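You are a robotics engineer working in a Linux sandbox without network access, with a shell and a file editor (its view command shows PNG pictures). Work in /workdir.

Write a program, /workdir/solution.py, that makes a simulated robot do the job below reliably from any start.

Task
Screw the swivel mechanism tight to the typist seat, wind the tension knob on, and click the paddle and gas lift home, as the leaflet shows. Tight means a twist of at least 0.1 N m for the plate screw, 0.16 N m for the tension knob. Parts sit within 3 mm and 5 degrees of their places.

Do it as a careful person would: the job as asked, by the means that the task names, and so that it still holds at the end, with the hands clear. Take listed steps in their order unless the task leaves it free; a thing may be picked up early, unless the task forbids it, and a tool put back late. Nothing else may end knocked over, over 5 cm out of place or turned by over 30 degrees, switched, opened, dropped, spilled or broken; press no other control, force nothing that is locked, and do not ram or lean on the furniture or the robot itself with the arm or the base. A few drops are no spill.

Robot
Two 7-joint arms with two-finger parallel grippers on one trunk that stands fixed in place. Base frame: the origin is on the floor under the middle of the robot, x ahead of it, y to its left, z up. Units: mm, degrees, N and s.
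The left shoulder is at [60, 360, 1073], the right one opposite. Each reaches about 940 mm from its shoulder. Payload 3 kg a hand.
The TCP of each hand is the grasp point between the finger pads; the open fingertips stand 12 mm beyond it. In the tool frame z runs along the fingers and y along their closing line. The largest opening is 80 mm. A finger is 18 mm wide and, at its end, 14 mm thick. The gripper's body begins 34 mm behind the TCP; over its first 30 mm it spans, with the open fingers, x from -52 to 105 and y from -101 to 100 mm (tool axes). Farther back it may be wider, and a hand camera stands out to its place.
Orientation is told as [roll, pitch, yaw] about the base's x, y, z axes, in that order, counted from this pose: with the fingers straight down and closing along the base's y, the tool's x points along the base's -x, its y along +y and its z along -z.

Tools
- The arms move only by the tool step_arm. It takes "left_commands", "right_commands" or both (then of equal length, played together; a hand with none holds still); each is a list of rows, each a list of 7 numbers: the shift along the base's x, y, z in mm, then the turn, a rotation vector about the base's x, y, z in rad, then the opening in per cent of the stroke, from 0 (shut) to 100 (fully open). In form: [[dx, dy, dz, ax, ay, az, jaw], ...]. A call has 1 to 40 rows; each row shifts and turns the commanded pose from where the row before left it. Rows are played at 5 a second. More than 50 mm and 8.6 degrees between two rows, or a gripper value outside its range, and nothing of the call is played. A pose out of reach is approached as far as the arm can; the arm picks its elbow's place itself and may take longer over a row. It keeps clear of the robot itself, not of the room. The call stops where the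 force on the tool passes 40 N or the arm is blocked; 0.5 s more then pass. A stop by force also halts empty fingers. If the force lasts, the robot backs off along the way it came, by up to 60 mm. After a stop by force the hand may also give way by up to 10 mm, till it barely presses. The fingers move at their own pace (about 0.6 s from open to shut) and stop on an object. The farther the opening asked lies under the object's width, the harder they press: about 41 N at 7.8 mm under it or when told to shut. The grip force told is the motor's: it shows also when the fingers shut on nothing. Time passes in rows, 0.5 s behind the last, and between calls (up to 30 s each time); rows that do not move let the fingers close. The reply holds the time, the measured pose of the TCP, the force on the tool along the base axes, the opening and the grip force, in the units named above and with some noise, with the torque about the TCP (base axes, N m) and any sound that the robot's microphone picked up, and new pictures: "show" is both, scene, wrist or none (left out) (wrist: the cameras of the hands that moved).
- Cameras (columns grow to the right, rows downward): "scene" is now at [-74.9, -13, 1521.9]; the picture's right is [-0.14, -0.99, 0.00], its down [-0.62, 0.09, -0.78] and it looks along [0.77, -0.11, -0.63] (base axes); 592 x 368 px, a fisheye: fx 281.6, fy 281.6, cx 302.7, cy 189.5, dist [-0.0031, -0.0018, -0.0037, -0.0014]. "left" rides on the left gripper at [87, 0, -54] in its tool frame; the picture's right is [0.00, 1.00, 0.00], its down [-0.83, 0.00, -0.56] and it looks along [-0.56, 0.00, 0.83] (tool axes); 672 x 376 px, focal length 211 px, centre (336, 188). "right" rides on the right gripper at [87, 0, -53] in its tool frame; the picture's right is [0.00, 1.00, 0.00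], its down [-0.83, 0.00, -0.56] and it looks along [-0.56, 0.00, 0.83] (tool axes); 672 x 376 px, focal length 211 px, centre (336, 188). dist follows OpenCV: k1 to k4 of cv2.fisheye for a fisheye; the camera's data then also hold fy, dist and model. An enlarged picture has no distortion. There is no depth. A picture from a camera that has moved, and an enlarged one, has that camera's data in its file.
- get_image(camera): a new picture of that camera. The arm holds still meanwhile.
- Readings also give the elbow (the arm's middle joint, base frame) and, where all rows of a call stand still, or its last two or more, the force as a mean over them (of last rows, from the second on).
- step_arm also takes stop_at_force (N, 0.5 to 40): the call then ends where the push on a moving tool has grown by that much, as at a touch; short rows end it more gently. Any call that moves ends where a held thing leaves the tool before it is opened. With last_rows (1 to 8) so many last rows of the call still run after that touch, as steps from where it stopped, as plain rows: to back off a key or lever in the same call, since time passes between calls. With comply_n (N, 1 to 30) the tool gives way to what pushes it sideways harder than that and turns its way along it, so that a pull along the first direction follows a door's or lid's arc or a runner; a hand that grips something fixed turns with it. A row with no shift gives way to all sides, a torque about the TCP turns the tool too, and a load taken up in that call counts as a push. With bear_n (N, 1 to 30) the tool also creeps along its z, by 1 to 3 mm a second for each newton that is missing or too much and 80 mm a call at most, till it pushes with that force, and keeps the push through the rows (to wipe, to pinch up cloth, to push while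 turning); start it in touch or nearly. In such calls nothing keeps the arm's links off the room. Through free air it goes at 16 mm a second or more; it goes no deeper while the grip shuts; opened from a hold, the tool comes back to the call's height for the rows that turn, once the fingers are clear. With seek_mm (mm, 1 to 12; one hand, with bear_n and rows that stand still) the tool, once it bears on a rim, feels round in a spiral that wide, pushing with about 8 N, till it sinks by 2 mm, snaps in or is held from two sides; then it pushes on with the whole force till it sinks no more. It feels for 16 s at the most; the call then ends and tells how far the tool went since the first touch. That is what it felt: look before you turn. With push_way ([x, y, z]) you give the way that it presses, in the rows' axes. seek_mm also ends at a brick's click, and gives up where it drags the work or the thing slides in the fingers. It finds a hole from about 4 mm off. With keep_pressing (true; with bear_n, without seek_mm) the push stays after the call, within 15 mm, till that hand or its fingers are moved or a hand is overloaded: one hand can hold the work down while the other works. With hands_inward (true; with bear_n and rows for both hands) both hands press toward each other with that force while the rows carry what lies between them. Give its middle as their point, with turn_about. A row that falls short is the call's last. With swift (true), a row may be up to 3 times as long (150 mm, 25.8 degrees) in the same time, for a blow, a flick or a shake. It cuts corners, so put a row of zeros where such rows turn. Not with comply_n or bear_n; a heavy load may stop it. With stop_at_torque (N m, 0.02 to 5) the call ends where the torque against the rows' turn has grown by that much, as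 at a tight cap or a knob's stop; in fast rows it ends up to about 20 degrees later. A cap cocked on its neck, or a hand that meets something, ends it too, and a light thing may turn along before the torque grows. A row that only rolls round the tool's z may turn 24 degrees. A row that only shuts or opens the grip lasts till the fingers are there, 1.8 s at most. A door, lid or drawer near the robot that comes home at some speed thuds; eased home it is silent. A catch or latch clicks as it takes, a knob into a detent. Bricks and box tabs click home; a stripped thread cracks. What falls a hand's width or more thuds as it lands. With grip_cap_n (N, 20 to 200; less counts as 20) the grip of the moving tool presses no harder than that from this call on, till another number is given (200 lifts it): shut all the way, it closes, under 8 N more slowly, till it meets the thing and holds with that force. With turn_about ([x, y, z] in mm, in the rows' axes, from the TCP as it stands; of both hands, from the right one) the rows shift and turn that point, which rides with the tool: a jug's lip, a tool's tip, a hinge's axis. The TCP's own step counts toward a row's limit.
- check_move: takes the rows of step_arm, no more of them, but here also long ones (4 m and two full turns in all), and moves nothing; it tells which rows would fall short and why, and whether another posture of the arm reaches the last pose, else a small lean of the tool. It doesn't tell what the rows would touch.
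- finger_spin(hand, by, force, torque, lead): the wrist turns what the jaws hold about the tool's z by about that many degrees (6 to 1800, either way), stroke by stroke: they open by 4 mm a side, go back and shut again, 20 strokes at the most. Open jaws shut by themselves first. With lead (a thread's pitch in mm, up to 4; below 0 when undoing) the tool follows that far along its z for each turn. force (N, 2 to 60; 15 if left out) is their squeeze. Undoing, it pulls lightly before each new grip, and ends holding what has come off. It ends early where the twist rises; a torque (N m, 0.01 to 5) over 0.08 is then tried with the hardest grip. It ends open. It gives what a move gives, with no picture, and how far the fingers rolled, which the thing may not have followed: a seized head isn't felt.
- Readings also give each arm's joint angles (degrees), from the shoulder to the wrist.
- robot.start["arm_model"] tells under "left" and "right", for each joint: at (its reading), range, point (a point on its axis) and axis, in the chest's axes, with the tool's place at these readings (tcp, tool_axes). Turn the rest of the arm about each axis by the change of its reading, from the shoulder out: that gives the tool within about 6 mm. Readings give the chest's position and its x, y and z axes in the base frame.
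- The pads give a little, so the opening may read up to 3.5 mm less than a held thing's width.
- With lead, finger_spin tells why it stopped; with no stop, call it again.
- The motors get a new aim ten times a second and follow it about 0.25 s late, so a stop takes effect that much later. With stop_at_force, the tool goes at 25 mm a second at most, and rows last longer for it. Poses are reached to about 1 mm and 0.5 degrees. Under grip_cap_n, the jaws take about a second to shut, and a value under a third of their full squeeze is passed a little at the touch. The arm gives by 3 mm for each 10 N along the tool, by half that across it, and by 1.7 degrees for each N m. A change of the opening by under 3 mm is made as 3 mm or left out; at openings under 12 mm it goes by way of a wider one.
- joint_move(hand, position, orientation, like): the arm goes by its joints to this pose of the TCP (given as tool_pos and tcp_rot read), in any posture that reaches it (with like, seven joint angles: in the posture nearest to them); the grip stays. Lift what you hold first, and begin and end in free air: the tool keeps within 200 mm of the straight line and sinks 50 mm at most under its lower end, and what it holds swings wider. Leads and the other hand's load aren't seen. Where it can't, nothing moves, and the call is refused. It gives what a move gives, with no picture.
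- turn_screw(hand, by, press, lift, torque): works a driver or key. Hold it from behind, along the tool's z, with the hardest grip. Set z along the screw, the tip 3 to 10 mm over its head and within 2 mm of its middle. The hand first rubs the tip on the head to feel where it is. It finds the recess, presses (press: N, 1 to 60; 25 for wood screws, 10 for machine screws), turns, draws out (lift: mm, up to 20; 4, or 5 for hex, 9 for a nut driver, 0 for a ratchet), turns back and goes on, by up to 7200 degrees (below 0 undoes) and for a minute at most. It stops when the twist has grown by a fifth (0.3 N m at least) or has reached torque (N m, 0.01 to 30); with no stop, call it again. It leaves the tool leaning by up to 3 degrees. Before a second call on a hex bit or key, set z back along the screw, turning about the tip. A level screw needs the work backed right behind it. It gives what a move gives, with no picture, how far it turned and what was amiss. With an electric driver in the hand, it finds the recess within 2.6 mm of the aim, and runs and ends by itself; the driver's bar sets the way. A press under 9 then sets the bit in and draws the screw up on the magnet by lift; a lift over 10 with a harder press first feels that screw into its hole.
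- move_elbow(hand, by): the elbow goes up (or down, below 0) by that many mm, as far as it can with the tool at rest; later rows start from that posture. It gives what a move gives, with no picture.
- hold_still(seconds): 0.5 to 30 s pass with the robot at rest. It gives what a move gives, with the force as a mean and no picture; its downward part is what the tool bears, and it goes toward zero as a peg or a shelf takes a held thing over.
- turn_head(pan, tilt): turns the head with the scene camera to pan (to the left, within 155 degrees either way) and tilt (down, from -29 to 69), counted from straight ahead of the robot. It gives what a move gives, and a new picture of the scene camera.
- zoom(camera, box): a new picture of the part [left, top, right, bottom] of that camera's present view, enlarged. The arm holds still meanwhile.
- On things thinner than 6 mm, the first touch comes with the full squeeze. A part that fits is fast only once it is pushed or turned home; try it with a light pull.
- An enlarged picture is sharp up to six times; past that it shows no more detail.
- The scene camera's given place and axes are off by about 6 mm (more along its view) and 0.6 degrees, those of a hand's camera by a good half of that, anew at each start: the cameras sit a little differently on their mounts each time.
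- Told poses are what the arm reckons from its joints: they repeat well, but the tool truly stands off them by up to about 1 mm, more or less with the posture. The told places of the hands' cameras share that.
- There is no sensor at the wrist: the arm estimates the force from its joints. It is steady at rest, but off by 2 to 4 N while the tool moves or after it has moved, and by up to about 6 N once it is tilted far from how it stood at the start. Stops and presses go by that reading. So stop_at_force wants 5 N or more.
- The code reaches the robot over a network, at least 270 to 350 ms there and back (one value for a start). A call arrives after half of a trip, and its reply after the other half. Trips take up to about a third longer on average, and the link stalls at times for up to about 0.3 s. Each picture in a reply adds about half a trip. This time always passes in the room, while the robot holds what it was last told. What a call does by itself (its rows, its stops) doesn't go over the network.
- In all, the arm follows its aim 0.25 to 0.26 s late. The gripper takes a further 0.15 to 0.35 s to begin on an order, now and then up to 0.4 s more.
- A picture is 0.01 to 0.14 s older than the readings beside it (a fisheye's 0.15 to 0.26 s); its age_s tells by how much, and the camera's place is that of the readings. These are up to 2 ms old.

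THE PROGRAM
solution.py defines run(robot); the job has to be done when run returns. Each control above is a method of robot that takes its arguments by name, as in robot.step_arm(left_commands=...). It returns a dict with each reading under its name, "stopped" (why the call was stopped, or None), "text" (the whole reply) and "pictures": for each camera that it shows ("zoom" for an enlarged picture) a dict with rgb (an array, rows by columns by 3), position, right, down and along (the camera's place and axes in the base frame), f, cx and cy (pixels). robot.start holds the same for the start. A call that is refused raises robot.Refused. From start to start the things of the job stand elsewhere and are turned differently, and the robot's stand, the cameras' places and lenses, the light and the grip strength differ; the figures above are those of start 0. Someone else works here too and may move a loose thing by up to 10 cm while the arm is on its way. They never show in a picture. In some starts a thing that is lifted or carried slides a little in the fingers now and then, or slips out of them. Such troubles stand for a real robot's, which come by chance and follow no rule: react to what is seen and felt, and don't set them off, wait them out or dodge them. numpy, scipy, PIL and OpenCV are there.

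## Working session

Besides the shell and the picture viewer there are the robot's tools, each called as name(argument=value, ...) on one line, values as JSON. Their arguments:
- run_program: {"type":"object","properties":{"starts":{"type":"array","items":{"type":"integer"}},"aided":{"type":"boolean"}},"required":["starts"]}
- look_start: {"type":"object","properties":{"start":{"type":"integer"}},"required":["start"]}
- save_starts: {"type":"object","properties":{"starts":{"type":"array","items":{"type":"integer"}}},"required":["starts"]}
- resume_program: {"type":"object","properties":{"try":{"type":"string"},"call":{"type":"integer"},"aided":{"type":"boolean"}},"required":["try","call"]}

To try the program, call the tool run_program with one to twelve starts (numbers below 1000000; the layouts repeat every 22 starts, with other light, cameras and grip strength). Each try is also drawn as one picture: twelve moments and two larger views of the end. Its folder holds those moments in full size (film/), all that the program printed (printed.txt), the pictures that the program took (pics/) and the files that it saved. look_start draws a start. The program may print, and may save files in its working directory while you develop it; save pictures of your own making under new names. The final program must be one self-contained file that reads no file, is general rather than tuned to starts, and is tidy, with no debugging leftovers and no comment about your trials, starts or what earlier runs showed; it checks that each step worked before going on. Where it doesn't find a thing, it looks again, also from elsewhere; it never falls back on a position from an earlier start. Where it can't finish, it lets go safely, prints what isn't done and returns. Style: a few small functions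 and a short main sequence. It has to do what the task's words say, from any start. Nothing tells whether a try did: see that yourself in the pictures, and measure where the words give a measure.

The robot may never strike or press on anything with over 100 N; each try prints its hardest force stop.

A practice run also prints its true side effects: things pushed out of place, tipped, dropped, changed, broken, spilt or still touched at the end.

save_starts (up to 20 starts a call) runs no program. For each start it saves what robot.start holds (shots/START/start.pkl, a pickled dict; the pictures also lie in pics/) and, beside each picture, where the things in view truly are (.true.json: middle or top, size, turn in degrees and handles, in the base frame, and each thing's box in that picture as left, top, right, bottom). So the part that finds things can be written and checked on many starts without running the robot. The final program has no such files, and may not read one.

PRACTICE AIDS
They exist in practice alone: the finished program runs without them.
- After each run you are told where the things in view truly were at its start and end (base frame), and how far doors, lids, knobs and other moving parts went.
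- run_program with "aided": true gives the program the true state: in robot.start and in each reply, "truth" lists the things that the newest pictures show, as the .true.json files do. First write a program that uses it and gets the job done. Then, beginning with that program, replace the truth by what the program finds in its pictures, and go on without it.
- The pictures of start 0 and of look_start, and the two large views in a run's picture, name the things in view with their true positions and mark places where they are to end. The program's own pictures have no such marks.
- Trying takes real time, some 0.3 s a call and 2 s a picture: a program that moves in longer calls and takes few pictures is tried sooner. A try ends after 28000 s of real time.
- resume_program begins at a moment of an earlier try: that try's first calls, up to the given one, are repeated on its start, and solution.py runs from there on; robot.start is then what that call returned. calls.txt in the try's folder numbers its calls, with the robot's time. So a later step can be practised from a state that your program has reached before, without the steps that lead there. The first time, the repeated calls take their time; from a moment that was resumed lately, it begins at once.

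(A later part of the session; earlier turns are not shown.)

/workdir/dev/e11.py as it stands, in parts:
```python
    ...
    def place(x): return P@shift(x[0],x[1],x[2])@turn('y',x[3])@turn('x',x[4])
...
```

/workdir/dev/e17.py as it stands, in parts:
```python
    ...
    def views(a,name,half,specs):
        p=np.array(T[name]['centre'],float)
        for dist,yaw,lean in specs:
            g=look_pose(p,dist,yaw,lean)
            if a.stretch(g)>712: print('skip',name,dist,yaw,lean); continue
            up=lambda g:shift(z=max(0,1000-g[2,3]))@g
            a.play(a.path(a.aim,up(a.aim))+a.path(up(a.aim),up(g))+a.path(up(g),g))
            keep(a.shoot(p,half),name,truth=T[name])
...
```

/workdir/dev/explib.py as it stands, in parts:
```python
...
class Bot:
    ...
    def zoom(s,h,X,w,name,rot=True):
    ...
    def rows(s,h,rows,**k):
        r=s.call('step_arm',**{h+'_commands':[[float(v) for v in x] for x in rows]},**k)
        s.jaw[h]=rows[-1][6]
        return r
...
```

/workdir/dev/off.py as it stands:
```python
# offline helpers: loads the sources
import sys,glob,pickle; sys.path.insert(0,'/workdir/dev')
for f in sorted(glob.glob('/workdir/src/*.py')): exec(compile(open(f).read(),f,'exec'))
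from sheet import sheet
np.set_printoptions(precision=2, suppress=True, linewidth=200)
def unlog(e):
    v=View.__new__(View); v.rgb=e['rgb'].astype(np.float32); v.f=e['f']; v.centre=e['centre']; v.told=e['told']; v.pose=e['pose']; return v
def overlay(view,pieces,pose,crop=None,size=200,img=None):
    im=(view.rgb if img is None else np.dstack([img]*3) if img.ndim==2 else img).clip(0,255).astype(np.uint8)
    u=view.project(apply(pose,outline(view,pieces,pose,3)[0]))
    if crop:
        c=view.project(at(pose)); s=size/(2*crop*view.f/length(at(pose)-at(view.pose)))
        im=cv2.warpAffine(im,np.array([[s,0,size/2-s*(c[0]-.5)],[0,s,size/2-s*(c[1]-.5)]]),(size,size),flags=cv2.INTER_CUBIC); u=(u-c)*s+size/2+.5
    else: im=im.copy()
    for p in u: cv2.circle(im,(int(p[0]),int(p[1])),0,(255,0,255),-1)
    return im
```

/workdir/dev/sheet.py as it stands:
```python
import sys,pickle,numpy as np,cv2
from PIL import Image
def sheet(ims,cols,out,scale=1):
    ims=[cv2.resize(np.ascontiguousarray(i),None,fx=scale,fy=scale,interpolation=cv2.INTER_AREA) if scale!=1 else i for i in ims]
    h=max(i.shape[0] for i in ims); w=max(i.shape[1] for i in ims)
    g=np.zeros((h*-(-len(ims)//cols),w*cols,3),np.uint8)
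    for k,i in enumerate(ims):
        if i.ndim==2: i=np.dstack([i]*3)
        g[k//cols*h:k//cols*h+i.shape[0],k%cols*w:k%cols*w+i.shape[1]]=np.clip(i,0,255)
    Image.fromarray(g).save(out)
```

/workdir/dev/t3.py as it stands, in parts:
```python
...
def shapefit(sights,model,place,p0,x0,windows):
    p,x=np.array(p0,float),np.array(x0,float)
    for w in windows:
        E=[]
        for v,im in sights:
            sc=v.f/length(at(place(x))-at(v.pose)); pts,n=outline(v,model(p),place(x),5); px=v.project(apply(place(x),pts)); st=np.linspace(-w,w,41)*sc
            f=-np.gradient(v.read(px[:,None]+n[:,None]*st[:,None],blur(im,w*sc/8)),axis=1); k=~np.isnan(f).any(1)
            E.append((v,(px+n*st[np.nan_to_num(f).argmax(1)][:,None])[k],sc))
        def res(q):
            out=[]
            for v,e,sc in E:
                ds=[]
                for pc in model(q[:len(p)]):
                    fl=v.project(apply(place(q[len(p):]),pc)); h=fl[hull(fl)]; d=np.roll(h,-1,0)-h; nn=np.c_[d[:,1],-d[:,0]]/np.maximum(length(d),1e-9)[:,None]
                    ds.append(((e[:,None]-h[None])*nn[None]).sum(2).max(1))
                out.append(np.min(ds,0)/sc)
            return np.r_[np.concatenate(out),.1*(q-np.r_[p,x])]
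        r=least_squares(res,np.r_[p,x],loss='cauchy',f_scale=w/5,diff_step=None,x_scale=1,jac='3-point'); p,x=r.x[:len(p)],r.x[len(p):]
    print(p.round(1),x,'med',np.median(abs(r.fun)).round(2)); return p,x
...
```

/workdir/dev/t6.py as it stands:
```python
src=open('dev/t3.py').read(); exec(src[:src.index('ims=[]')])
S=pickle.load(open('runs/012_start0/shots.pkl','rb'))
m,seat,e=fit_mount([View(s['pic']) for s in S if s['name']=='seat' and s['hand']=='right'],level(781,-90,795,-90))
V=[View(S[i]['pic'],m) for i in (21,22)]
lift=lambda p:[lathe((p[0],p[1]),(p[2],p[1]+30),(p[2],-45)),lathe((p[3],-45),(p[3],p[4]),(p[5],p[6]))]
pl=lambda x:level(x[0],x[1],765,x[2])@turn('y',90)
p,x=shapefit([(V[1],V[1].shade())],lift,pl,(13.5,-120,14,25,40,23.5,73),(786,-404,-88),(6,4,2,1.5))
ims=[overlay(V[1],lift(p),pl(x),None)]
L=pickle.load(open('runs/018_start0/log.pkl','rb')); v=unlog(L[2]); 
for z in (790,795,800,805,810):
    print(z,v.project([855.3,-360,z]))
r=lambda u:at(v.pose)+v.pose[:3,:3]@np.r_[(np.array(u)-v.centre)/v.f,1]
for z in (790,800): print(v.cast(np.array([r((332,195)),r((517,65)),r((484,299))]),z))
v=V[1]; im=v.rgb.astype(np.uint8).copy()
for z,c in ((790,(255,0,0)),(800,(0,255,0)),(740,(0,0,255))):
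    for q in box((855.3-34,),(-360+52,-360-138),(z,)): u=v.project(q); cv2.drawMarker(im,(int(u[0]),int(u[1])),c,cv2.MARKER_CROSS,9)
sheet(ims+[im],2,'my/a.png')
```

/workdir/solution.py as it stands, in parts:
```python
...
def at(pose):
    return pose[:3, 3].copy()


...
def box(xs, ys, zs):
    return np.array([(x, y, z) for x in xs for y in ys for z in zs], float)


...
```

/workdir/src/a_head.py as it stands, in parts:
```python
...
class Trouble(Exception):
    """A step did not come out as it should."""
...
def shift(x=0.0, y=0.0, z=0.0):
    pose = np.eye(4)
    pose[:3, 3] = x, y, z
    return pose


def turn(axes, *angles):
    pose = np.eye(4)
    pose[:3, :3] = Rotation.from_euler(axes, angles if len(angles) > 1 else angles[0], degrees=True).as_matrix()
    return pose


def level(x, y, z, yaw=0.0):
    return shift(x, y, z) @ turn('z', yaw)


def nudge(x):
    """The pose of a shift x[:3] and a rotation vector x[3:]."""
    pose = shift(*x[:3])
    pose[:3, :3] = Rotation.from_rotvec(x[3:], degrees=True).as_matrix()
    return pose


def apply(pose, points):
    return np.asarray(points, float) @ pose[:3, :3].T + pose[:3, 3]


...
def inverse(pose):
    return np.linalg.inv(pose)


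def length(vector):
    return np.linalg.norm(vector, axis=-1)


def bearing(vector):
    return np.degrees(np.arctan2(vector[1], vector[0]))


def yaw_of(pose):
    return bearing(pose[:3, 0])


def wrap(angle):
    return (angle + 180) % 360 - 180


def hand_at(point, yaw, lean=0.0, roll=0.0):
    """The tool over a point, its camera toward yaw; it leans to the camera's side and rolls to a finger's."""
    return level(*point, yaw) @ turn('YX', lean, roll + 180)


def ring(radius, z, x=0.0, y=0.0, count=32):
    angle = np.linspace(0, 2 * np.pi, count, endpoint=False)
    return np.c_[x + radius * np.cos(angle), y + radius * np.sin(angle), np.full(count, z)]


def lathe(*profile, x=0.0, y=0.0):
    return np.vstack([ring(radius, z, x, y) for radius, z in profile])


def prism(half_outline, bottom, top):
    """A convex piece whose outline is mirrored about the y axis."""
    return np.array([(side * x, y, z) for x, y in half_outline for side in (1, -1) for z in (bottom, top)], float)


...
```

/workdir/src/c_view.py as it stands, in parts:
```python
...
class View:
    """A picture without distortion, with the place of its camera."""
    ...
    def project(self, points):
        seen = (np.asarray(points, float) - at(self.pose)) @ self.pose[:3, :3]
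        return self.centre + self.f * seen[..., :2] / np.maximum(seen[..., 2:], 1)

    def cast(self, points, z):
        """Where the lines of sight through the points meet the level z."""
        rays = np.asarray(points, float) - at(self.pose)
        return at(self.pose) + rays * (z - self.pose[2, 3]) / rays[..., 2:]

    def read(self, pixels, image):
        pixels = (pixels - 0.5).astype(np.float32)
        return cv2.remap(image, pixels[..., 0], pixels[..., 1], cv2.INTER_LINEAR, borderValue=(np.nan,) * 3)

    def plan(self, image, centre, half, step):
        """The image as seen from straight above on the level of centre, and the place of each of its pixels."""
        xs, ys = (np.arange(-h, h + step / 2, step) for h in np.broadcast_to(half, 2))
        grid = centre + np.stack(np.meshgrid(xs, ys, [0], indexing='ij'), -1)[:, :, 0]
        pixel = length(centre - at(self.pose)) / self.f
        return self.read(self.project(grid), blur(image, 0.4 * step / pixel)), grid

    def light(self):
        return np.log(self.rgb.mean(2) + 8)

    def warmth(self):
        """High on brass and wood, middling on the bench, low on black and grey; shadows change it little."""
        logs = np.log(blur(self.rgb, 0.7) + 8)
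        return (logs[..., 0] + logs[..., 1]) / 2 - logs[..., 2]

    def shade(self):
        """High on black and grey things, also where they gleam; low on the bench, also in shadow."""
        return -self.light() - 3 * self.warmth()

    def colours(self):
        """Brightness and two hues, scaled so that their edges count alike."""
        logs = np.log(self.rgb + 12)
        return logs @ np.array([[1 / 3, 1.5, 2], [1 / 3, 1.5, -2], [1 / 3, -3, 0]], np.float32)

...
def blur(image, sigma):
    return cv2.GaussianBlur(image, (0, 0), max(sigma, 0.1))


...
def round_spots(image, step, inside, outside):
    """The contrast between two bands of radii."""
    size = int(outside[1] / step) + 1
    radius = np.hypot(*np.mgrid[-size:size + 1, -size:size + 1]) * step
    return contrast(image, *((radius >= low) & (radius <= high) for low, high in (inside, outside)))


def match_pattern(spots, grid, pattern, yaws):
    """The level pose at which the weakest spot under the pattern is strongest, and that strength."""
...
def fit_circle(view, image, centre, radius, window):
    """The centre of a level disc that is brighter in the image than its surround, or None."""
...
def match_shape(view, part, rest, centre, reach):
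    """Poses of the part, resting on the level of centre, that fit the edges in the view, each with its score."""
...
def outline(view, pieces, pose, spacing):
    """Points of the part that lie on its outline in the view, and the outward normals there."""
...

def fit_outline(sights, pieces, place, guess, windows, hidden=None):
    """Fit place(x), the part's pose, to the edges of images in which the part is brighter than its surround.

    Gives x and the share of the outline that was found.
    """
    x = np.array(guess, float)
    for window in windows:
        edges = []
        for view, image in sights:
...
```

View /workdir/my/a.png

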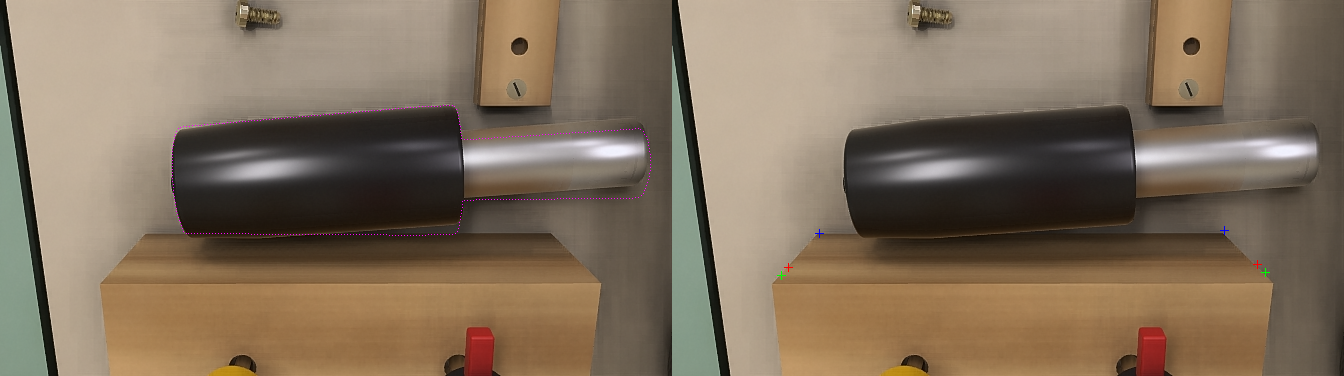

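```bash
cd /workdir; python3 - <<'E'
s=open('src/c_view.py').read()
a=s.index('def fit_outline')
s=s[:a]+'''def edges_near(view, image, pieces, pose, window):
    """Outline points of the part, their normals, how far along these the image has an edge, and its weight.

    In a grey image the part has to be the brighter side of the edge, in a coloured one any edge counts.
    """
    scale = view.f / length(at(pose) - at(view.pose))
    points, normals = outline(view, pieces, pose, 4)
    pixels, steps = view.project(apply(pose, points)), np.linspace(-window, window, 41) * scale
    profiles = view.read(pixels[:, None] + normals[:, None] * steps[:, None], blur(image, window * scale / 8))
    fall = -np.gradient(profiles, axis=1)
    fall = np.nan_to_num(length(fall) if fall.ndim == 3 else fall)
    weights = np.sqrt(np.clip(fall.max(1) / max(np.percentile(fall.max(1), 60), 1e-9), 0, 1)) / scale
    return points, normals, (pixels * normals).sum(1) + steps[fall.argmax(1)], weights


def fit_outline(sights, pieces, place, guess, windows):
    """The x at which the part's pose place(x) fits the edges best; each sight is a view and an image of it."""
    x = np.array(guess, float)
    for window in windows:
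        edges, start = [(view, *edges_near(view, image, pieces, place(x), window)) for view, image in sights], x

        def misses(x):
            return np.concatenate([((view.project(apply(place(x), points)) * normals).sum(1) - found) * weights
                                   for view, points, normals, found, weights in edges] + [0.02 * (x - start)])
        x = least_squares(misses, x, loss='cauchy', f_scale=window / 5).x
    return x
'''
open('src/c_view.py','w').write(s)
s=open('dev/t3.py').read()
s=s.replace("f=-np.gradient(v.read(px[:,None]+n[:,None]*st[:,None],blur(im,w*sc/8)),axis=1);","f=-np.gradient(v.read(px[:,None]+n[:,None]*st[:,None],blur(im,w*sc/8)),axis=1); f=length(f) if f.ndim==3 else f;")
open('dev/t3.py','w').write(s)
s=open('dev/t6.py').read()
s=s.replace("V[1].shade())],lift,pl,(13.5,-120,14,25,40,23.5,73),(786,-404,-88),(6,4,2,1.5))","V[1].colours())],lift,pl,(13.5,-120,14,25,40,23.5,73),(787,-404,-93),(4,2,1.5,1))").replace("lathe((p[0],p[1]),(p[2],p[1]+30),(p[2],-45)),lathe((p[3],-45),","lathe((p[0],p[1]),(p[2],p[1]+3),(p[2],-45)),lathe((p[3],-45),")
s=s[:s.index("L=pickle.load(open('runs/018")]+'''
L=pickle.load(open('runs/020_start5/log.pkl','rb')); V=[unlog(e) for e in L if e['name']=='short gas lift']
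M=match_shape(V[0],LIFT,LIFT.rests[0],np.array([547,-404,740.]),60); print([round(float(m[0]),2) for m in M[:4]]); P=M[0][1]
pl=lambda x:level(*x[:3],0)@P@turn('x',x[3])@turn('y',x[4])
p,x=shapefit([(v,v.colours()) for v in V],lift,pl,p,np.zeros(5),(6,4,2,1.5,1)); print(pl(x))
sheet(ims+[overlay(V[2],lift(p),pl(x),None)],2,'my/a.png')
'''
open('dev/t6.py','w').write(s)
E
python3 dev/t6.py
```

```text
[  13.4 -121.1   11.    25.    40.    25.    67.4] [ 787.2  -404.89  -90.1 ] med 0.42
[0.7, 0.65, 0.43, 0.33]
[  11.3 -122.1   14.1   24.6   43.3   23.2   61.9] [-9.24  0.19 -1.65 -2.21  1.16] med 0.3
[[   0.02   -0.17   -0.99  525.4 ]
 [  -0.     -0.99    0.17 -400.17]
 [  -1.     -0.     -0.02  763.35]
 [   0.      0.      0.      1.  ]]
```

View /workdir/my/a.png

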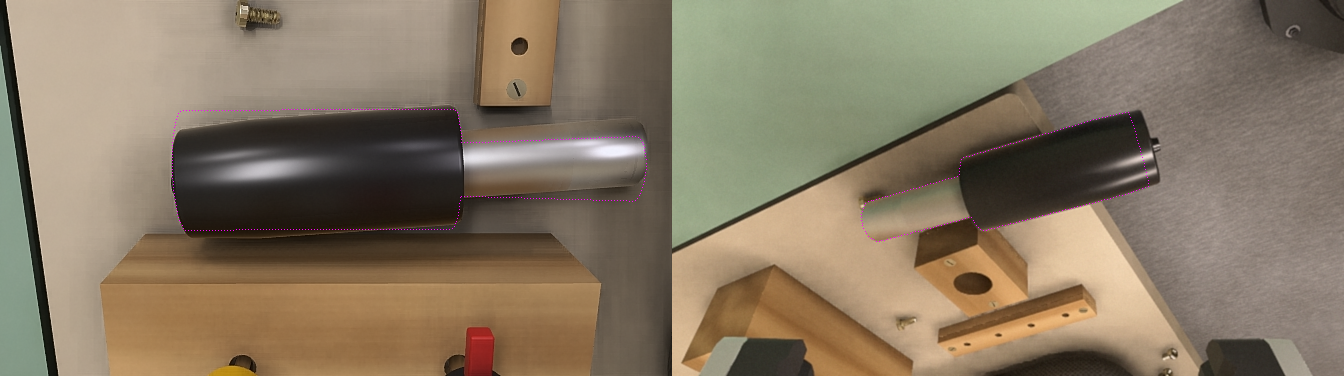

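```bash
cd /workdir; cat > src/b_parts.py <<'E'


# ---------------------------------------------------------------- the parts, each in its own frame

# pieces: convex point sets that make up the outline; rests: the ways it lies on a level; grain: its finest detail
Part = namedtuple('Part', 'name pieces rests grain')

BENCH_HEIGHT, SEAT_HEIGHT, PLATE = 740.0, 55.0, 3.0
SEAT = box((-175, 175), (-162, 162), (-SEAT_HEIGHT, 0))
HOLES = np.array([[-56, -58, 0], [56, -58, 0], [70, 58, 0], [-70, 58, 0]], float)
STUD, SOCKET, TAB = np.array([0, -42, 58.0]), np.array([0, 27, 60.0]), np.array([127, -2, 38.0])
SCREW_TIP, DRIVER_TIP, LIFT_TIP = np.array([0, 0, -14.7]), np.array([0, 0, -220.0]), np.array([0, 0, -116.0])

MECHANISM = Part('mechanism', [prism([(84, 74), (84, 44), (46, 26)], 0, PLATE), prism([(46, 26), (46, -29)], 0, PLATE),
                               prism([(46, -29), (70, -45), (70, -74)], 0, PLATE), prism([(24, 58), (24, -62)], 3, 28),
                               lathe((18.5, 28), (18.5, 60), y=27), box((25, 130), (-5.5, 1.5), (16, 18))],
                 [shift()], 2.0)
SCREW = Part('screw', [lathe((5.25, -2), (5.25, 2), (3.9, 3.1)), lathe((2.1, -14.7), (2.9, -13.7), (2.9, -2))],
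             [shift(z=5.2) @ turn('y', 78)], 0.4)
KNOB = Part('knob', [lathe((19.7, 0), (20.7, 3), (20.7, 23), (19, 27))], [shift()], 1.2)
PADDLE = Part('paddle', [prism([(8.7, -10), (8.7, 10)], 0, 20), prism([(8.1, 10), (10.9, 28)], 0, 9),
                         prism([(10.9, 28), (18.7, 44), (21.1, 56), (18.3, 67), (8, 72)], 0, 9)], [shift()], 1.2)
LIFT = Part('gas lift', [lathe((12, -116), (13.3, -113), (14, -85), (14, -40)), lathe((25, -40), (25, 40), (23, 73))],
            [shift(z=25) @ turn('y', 90), shift(z=116), shift(z=79) @ turn('y', 180)], 2.0)
DRIVER = Part('driver', [box((-21, 21), (-21, 21), (-134, 0))], [shift(z=226)], 1.2)

# What is fixed to the bench, counted from the point of the bench under the electric driver.
BENCH = box((-289, 400), (-182, 790), (-40, 0))
FIXTURES = {'bench': box((-289, 600), (-600, 1200), (-40, 0)), 'rack': box((-34, 34), (-138, 52), (0, 72)),
            'hand driver': box((-18, 18), (-103, -67), (72, 196)), 'way bar': box((-38, 28), (-6, 6), (100, 116)),
            'strip': box((-244, -94), (13, 43), (0, 16)), 'block': box((-216, -162), (-109, -35), (0, 34)),
            'leaflet': box((235, 400), (-100, 700), (0, 290)), 'other work': box((-289, 400), (790, 1200), (0, 80))}
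E
cat > src/d_arm.py <<'E'


# ---------------------------------------------------------------- the arms

CAMERA = np.array([[0, -0.829, -0.559, 87], [1, 0, 0, 0], [0, -0.559, 0.829, -54], [0, 0, 0, 1]])
STROKE, FINGERTIP, LONGEST_STRETCH = 80.0, 12.5, 708.0
HAND = np.vstack([box((-20, 20), np.linspace(-101, 101, 11), (-34, -64, -100)),
                  box((-52, -36), (-45, -22, 0, 22, 45), (-44, -75)), box((45, 65, 86), (-30, 0, 30), (-41,)),
                  box((105,), (-30, 0, 30), (-54, -80)), ring(50, -110, count=12), ring(55, -150, count=12),
                  ring(62, -200, count=12), ring(62, -260, count=12)])


def fingers(opening):
    inner = opening / 2
    return np.vstack([box((-9, 0, 9), (-inner - thickness, -inner, inner, inner + thickness), (z,))
                      for z, thickness in ((FINGERTIP, 14), (3, 14), (-6, 16), (-20, 26))])


class Arm:
    """One arm with its gripper and its camera."""

    def __init__(self, robot, side, readings):
        self.robot, self.side, self.readings = robot, side, readings
        self.sign = 1 if side == 'left' else -1
        self.shoulder = np.add(readings['chest position'], readings['arm_model'][side]['point'][0])
        self.mount, self.bench = np.eye(4), BENCH_HEIGHT
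        self.opening, self.aim = min(self.width, STROKE), self.pose
        self.load = self.held = None

    @property
    def pose(self):
        return shift(*self.readings[self.side + '_tool_pos']) @ turn('xyz', *self.readings[self.side + '_tcp_rot']) \
            @ turn('y', 180)

    @property
    def width(self):
        return self.readings[self.side + '_gripper_width']

    @property
    def force(self):
        return np.array(self.readings[self.side + '_contact_force'])

    def call(self, control, **arguments):
        reply = getattr(self.robot, control)(**arguments)
        self.readings.update(reply)
        return reply

    def use(self, control, **arguments):
        """A control that moves this hand by itself."""
        reply = self.call(control, hand=self.side, **arguments)
        self.aim = self.pose
        return reply

    def outward(self, point):
        return bearing(point - self.shoulder)

    def wrist(self, pose):
        """Where the wrist lies when it is turned toward the shoulder."""
        flange = apply(pose, [0, 0, -207])
        aside = np.cross(pose[:3, 2], np.cross(self.shoulder - flange, pose[:3, 2]))
        return flange + 88 * aside / length(aside)

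    def overreach(self, pose):
        return length(self.wrist(pose) - self.shoulder) - LONGEST_STRETCH

    def split(self, pose):
        """The tool's lean as a rotation vector, and its yaw from the middle of the last joint's range."""
        axis = np.cross([0, 0, -1], pose[:3, 2])
        lean = axis / max(length(axis), 1e-9) * np.degrees(np.arctan2(length(axis), -pose[2, 2]))
        return lean, wrap(yaw_of(nudge(np.r_[0, 0, 0, -lean]) @ pose) - self.outward(at(pose)) - 135 * self.sign)

    def reaches(self, pose):
        return self.overreach(pose) <= 0 and abs(self.split(pose)[1]) <= 150

    def path(self, start, end, step=40.0, rows=1):
        """Poses along a straight move, one for each row; the hand turns the way that its last joint allows."""
        (lean0, yaw0), (lean1, yaw1) = self.split(start), self.split(end)
        yaw0, yaw1 = (yaw + self.outward(at(pose)) + 135 * self.sign for yaw, pose in ((yaw0, start), (yaw1, end)))
        if abs(wrap(yaw1 - yaw0)) < 15:
            yaw1 = yaw0 + wrap(yaw1 - yaw0)
        angle = abs(yaw1 - yaw0) + length(lean1 - lean0)
        count = int(np.ceil(max(length(at(end) - at(start)) / step, angle / min(8, step), rows)))
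        return [nudge(np.r_[at(start) + s * (at(end) - at(start)), lean0 + s * (lean1 - lean0)])
                @ hand_at((0, 0, 0), yaw0 + s * (yaw1 - yaw0)) for s in np.arange(1, count + 1) / count]

    def drawn_in(self, pose):
        """The pose, moved toward the shoulder as far as the arm's length demands."""
        inward = (self.shoulder - self.wrist(pose)) * [1, 1, 0]
        return shift(*inward / length(inward) * 1.1 * max(self.overreach(pose), 0)) @ pose

    def commands(self, poses):
        poses = [self.aim] + list(poses)
        return {self.side + '_commands': [
            [*map(float, at(b) - at(a)), *map(float, Rotation.from_matrix(b[:3, :3] @ a[:3, :3].T).as_rotvec()),
             float(self.opening / STROKE * 100)] for a, b in zip(poses, poses[1:])]}

    def arrived(self, goal, reply):
        """Keep track of the commanded pose; after a stop or a push it is the measured one."""
        near = not reply['stopped'] and length(at(self.pose) - at(goal)) < 1.2
        self.aim = shift(*0.25 * (at(self.pose) - at(goal))) @ goal if near else self.pose

    def play(self, poses, **options):
        for first in range(0, len(poses), 40):
            part = poses[first:first + 40]
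            reply = self.call('step_arm', **self.commands(part), **options)
            self.arrived(part[-1], reply)
            if reply['stopped']:
                break
        return reply

    def follow(self, poses):
        stopped = self.play(poses)['stopped']
        if stopped or length(at(self.pose) - at(poses[-1])) > 8:
            raise Trouble(f'the {self.side} hand did not get where it should: {stopped or "out of reach"}')

    def move(self, *goals, step=40.0):
        self.follow([pose for a, b in zip((self.aim,) + goals, goals) for pose in self.path(a, b, step)])

    def settle(self, goal, within=0.35):
        """Come down on a pose until the readings show the tool over it."""
        for _ in range(6):
            self.move(shift(z=2) @ goal, goal, step=3)
            if length((at(self.pose) - at(goal))[:2]) <= within:
                break

    def feel(self, goal, force=6, step=1.0):
        """Move slowly; tells whether something was touched on the way."""
        return bool(self.play(self.path(self.aim, goal, step), stop_at_force=force)['stopped'])

    def bear(self, force, rows=8, **options):
        """Push straight down with a force, for so many rows."""
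        reply = self.play([self.aim] * rows, bear_n=force, push_way=[0, 0, -1], **options)
        self.aim = self.pose
        return reply

    def grip(self, opening):
        self.opening = opening
        self.play([self.aim] * 3)
        return self.width

    def shoot(self, point, half):
        """An enlarged picture that shows so many mm to each side of a point."""
        seen = apply(inverse(self.pose @ CAMERA @ self.mount), point)
        size = np.array([336.0, 188.0])
        reach = size * np.clip(211 * half / max(seen[2], 1) / size[1], 1 / 6, 1)
        middle = np.clip(size + 211 * seen[:2] / max(seen[2], 1), reach, 2 * size - reach)
        reply = self.robot.zoom(camera=self.side, box=[*map(float, middle - reach), *map(float, middle + reach)])
        return View(reply['pictures']['zoom'], self.mount)
E
git mv 2>/dev/null; mv src/e_find.py src/f_find.py
cat > src/e_scene.py <<'E'


# ---------------------------------------------------------------- the workplace, and moving about in it

def solid(pose, points, rounding=0.0):
    """The box around some points, with its upright edges rounded."""
    half = np.ptp(points, axis=0) / 2
    return inverse(pose @ shift(*points.min(0) + half)), half, min(rounding, *half[:2])


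def gap(solids, points):
    """How far each point is from the nearest solid."""
    gaps = []
    for inward, half, rounding in solids:
        beyond = abs(apply(inward, points)) - half
        flat = beyond[..., :2] + rounding
        gaps.append(np.maximum(length(np.maximum(flat, 0)) + np.minimum(flat.max(-1), 0) - rounding, beyond[..., 2]))
    return np.min(gaps, 0)


class Thing:
    """A part, and where it was last seen or put."""

    def __init__(self, part, pose=None):
        self.part, self.pose, self.done = part, pose, False

    def solids(self):
        pieces = self.part.pieces + (UPRIGHTS if self.part is MECHANISM else [])
        return [solid(self.pose, piece, 99 * (len(piece) > 30)) for piece in pieces]


class Scene:
    """The two arms and all that is known of the things around them."""

    def __init__(self, robot):
        readings = dict(robot.start)
        self.robot, self.seat, self.station = robot, None, None
        self.arms = self.left, self.right = Arm(robot, 'left', readings), Arm(robot, 'right', readings)
        self.mechanism, self.knob, self.paddle, self.lift, self.driver = map(
            Thing, (MECHANISM, KNOB, PADDLE, LIFT, DRIVER))
        self.screws = []

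    def things(self):
        loads = [arm.load for arm in self.arms]
        return [thing for thing in (self.mechanism, self.knob, self.paddle, self.lift, self.driver, *self.screws)
                if thing.pose is not None and thing not in loads]

    def solids(self, *but):
        solids = [solid(self.station, points) for name, points in FIXTURES.items() if name not in but]
        solids += [] if 'seat' in but else [solid(self.seat, SEAT, 60)]
        return solids + [each for thing in self.things() if thing not in but for each in thing.solids()]


def room(solids, arm, pose, opening=None):
    """The least gap between the solids and the hand with its load, if it stood at the pose."""
    points = [fingers(arm.opening if opening is None else opening)]
    points += [apply(arm.held, piece) for piece in arm.load.part.pieces] if arm.load else []
    return min(gap(solids, apply(pose, np.vstack(points))).min(), gap(solids, apply(pose, HAND)).min() - 4,
               gap(solids, arm.wrist(pose)) - 70)


def travel(scene, arm, goal):
    """Go up, across and down to the goal, no higher than the things in between demand."""
    solids = scene.solids()
    for height in max(arm.aim[2, 3], goal[2, 3]) + np.arange(0, 420, 20):
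        start, end = (shift(z=height - pose[2, 3]) @ pose for pose in (arm.aim, goal))
        across = [arm.drawn_in(pose) for pose in [start] + arm.path(start, end, 25)]
        if all(room(solids, arm, pose) > 12 for pose in across):
            return arm.follow(arm.path(arm.aim, across[0]) + across[1:] + arm.path(across[-1], goal))
    raise Trouble(f'no free way for the {arm.side} hand')


def park(scene, arm):
    travel(scene, arm, hand_at((350, 450 * arm.sign, 1150), 180))


def look(scene, arm, point, half, distance=None, slant=0.0, side=0.0):
    """A picture of so many mm around a point, from above or at a slant from one side."""
    distance, solids, options = distance or 130 + 1.3 * half, scene.solids(), []
    wanted = apply(turn('yz', slant, side), [0, 0, 1])
    for yaw, lean, off in product(range(0, 360, 30), range(-45, 46, 15), (-16, -8, 0)):
        camera = hand_at((0, 0, 0), yaw, lean) @ CAMERA
        eye = point - distance * (camera @ turn('x', -off))[:3, 2]
        pose = hand_at(eye - at(camera), yaw, lean)
        if arm.reaches(pose):
            turning = abs(arm.split(pose)[1] - arm.split(arm.aim)[1])
            options.append((60 * length((eye - point) / distance - wanted) + 0.03 * turning + 0.1 * abs(lean), eye, pose))
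    for _, eye, pose in sorted(options, key=lambda option: option[0]):
        if min(room(solids, arm, shift(z=rise) @ pose) for rise in (0, 50, 100)) > 15:
            travel(scene, arm, pose)
            return arm.shoot(point, half)
    raise Trouble(f'the {arm.side} hand finds no place to look from')
E
cat >> src/b_parts.py <<'E'
UPRIGHTS = [lathe((12, 28), (12, 58), y=STUD[1]), box((122, 132), (-4, 0), (16, 38))]
E
cat > src/f_find.py <<'E'


# ---------------------------------------------------------------- finding things

def inserts_in(view, seat, window=5.0):
    """The seat's brass inserts that the view shows, by their number."""
    gold, found = view.gold(), {}
    for k, guess in enumerate(apply(seat, HOLES)):
        image, grid = view.plan(gold, guess, window + 13, 0.5)
        spots = round_spots(image, 0.5, (4.5, 7.5), (9, 12))[26:-26, 26:-26]
        centre = fit_circle(view, gold, grid[26:-26, 26:-26].reshape(-1, 3)[spots.argmax()], 8, 2)
        if centre is not None:
            found[k] = centre
    return found


def seat_in(view, near, half):
    """The seat's pose from the pattern of its inserts, or None."""
    image, grid = view.plan(view.warmth() + view.light() / 3, near, half, 1.5)
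    spots = cv2.dilate(round_spots(image, 1.5, (0, 8), (11, 20)), np.ones((3, 3)))
    dark = blur(np.nan_to_num(view.plan(view.shade(), near, half, 1.5)[0], nan=-9), 12)
    pose, strength = match_pattern(spots * (dark > np.percentile(dark, 60)), grid, HOLES, np.arange(0, 360, 1.5))
    return pose if strength > 0.1 else None


def driver_in(view, near, half):
    """Roughly the point of the bench under the red driver, whose top is its highest red in the view; or None."""
    red = view.colours()[..., 2]
    count, labels, stats, _ = cv2.connectedComponentsWithStats((red - np.median(red) > 1.5).astype(np.uint8))
    for k in 1 + np.argsort(-stats[1:, cv2.CC_STAT_AREA]):
        left, top, width, height, _ = stats[k]
        pixel = np.array([np.nonzero(labels[top:top + width // 2] == k)[1].mean(), top + width / 3])
        foot = view.cast(apply(view.pose, np.r_[(pixel - view.centre) / view.f, 1]), near[2] + 226) - [0, 0, 226]
        if height > 1.5 * width and (abs(foot - near)[:2] < half).all():
            return foot
    return None


def overview(scene):
    """Find the seat and the driver's station with the head camera."""
    for pan, tilt in ((0, 42), (-12, 38), (12, 46), (-25, 42)):
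        scene.robot.turn_head(pan=pan, tilt=tilt)
        view = View(scene.robot.zoom(camera='scene', box=[170, 70, 440, 290])['pictures']['zoom'])
        scene.seat = seat_in(view, np.array([740, 0, BENCH_HEIGHT + SEAT_HEIGHT]), (260, 400))
        foot = None if scene.seat is None else driver_in(view, at(scene.seat) - [0, 270, SEAT_HEIGHT], (250, 220))
        if foot is not None:
            scene.station = shift(*foot)
            scene.driver.pose = scene.station @ DRIVER.rests[0]
            return
    raise Trouble('the seat and the driver were not found')


def fit_mount(arm, sights, seat, top=None):
    """Set the camera's error on its mount from sights of the inserts; gives the seat's pose."""
    def misses(x):
        holes, terms = apply(seat @ level(*x[6:]), HOLES), [[0.1 * x[2] if top is None else 3 * (seat[2, 3] + x[8] - top)]]
        for view, k, pixel in sights:
            view.pose = view.told @ nudge(x[:6])
            terms.append((view.project(holes[k]) - pixel) * length(holes[k] - at(view.pose)) / view.f)
        return np.concatenate(terms)
    fit = least_squares(misses, np.zeros(10), loss='cauchy', f_scale=0.5)
    if np.median(abs(fit.fun)) > 0.4:
        raise Trouble('the views of the inserts do not agree')
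    arm.mount = nudge(fit.x[:6])
    return seat @ level(*fit.x[6:])


def calibrate(scene, arm):
    """Learn how the hand's camera sits and how high the bench is, by looking at the seat and touching it."""
    outward, sights = arm.outward(at(scene.seat)), []
    for distance, spin in ((230, 0), (200, -130), (200, 130), (130, 130), (130, 0), (130, -130)):
        aimed = hand_at(at(scene.seat), outward + 180, 25) @ turn('z', 180 - 135 * arm.sign + spin)
        travel(scene, arm, arm.drawn_in(aimed @ shift(z=-distance)))
        view = arm.shoot(at(scene.seat), 120 if sights else 200)
        scene.seat = scene.seat if sights else seat_in(view, at(scene.seat), 220)
        if scene.seat is None:
            raise Trouble('the seat was lost')
        sights += [(view, k, view.project(centre)) for k, centre in inserts_in(view, scene.seat, 14).items()]
    if len(sights) < 14:
        raise Trouble('too few of the inserts were seen')
    scene.seat = fit_mount(arm, sights, scene.seat)
    touch = hand_at(at(scene.seat) + [0, 0, FINGERTIP], outward + 180) @ shift(100)
    arm.opening = 20
    travel(scene, arm, shift(z=12) @ touch)
    if not arm.feel(shift(z=-12) @ touch):
        raise Trouble('the seat was not felt')
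    top = arm.pose[2, 3] - FINGERTIP
    arm.move(shift(z=20) @ touch)
    scene.seat, arm.bench = fit_mount(arm, sights, scene.seat, top), top - SEAT_HEIGHT


def refined(views, part, pose, windows):
    """The pose of a resting part, shifted and turned on its level till its outline fits the views."""
    def place(x):
        return level(pose[0, 3] + x[0], pose[1, 3] + x[1], 0, x[2]) @ shift(*-at(pose) * [1, 1, 0]) @ pose
    sights = [(view, view.colours()) for view in views]
    return place(fit_outline(sights, part.pieces, place, np.zeros(3), np.multiply(windows, part.grain)))


def extent(part):
    return length(np.vstack(part.pieces)).max()


def spot(view, part, near, reach):
    """The score and pose of the best match for a part that rests near a point of a level."""
    matches = [match for rest in part.rests for match in match_shape(view, part, rest, near, reach)[:1]]
    score, pose = max(matches, key=lambda match: match[0], default=(0, None))
    return score, pose if pose is None else refined([view], part, pose, (4, 2, 1))
E
cat > dev/t7.py <<'E'
exec(open('dev/off.py').read())
import time
for run in ('012_start0','012_start8','012_start9'):
    S=pickle.load(open(f'runs/{run}/shots.pkl','rb'))
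    v=View(S[1]['pic']); t0=time.time()
    seat=seat_in(v,np.array([740,0,795.]),(260,400)); print(at(seat),yaw_of(seat),[ (t['centre'],t['yaw']) for t in S[1]['truth'] if t['name'] in('typist seat','electric cross screwdriver')],time.time()-t0)
    print(driver_in(v,at(seat)-[0,270,55],(250,220)))
    v=View(S[5]['pic']); s2=seat_in(v,at(seat),220); print(at(s2),yaw_of(s2))
E
python3 dev/t7.py
```

```text
[787.5 -92.5 795. ] -91.50000000000003 [([781.0, -90.0, 767.0], -90.0)] 1.3935601711273193
[ 836.39 -359.05  740.  ]
[783.5 -99.5 795. ] -90.00000000000001
[723.  62. 795.] -84.00000000000003 [([740.0, 69.0, 767.0], -84.0)] 1.2247002124786377
[ 770.37 -208.96  740.  ]
[744.5  58.  795. ] -84.00000000000003
[742.5 125.  795. ] 85.5 [([752.0, 130.0, 767.0], 87.0)] 1.4337337017059326
[ 775.74 -162.02  740.  ]
[755. 130. 795.] 85.5
```

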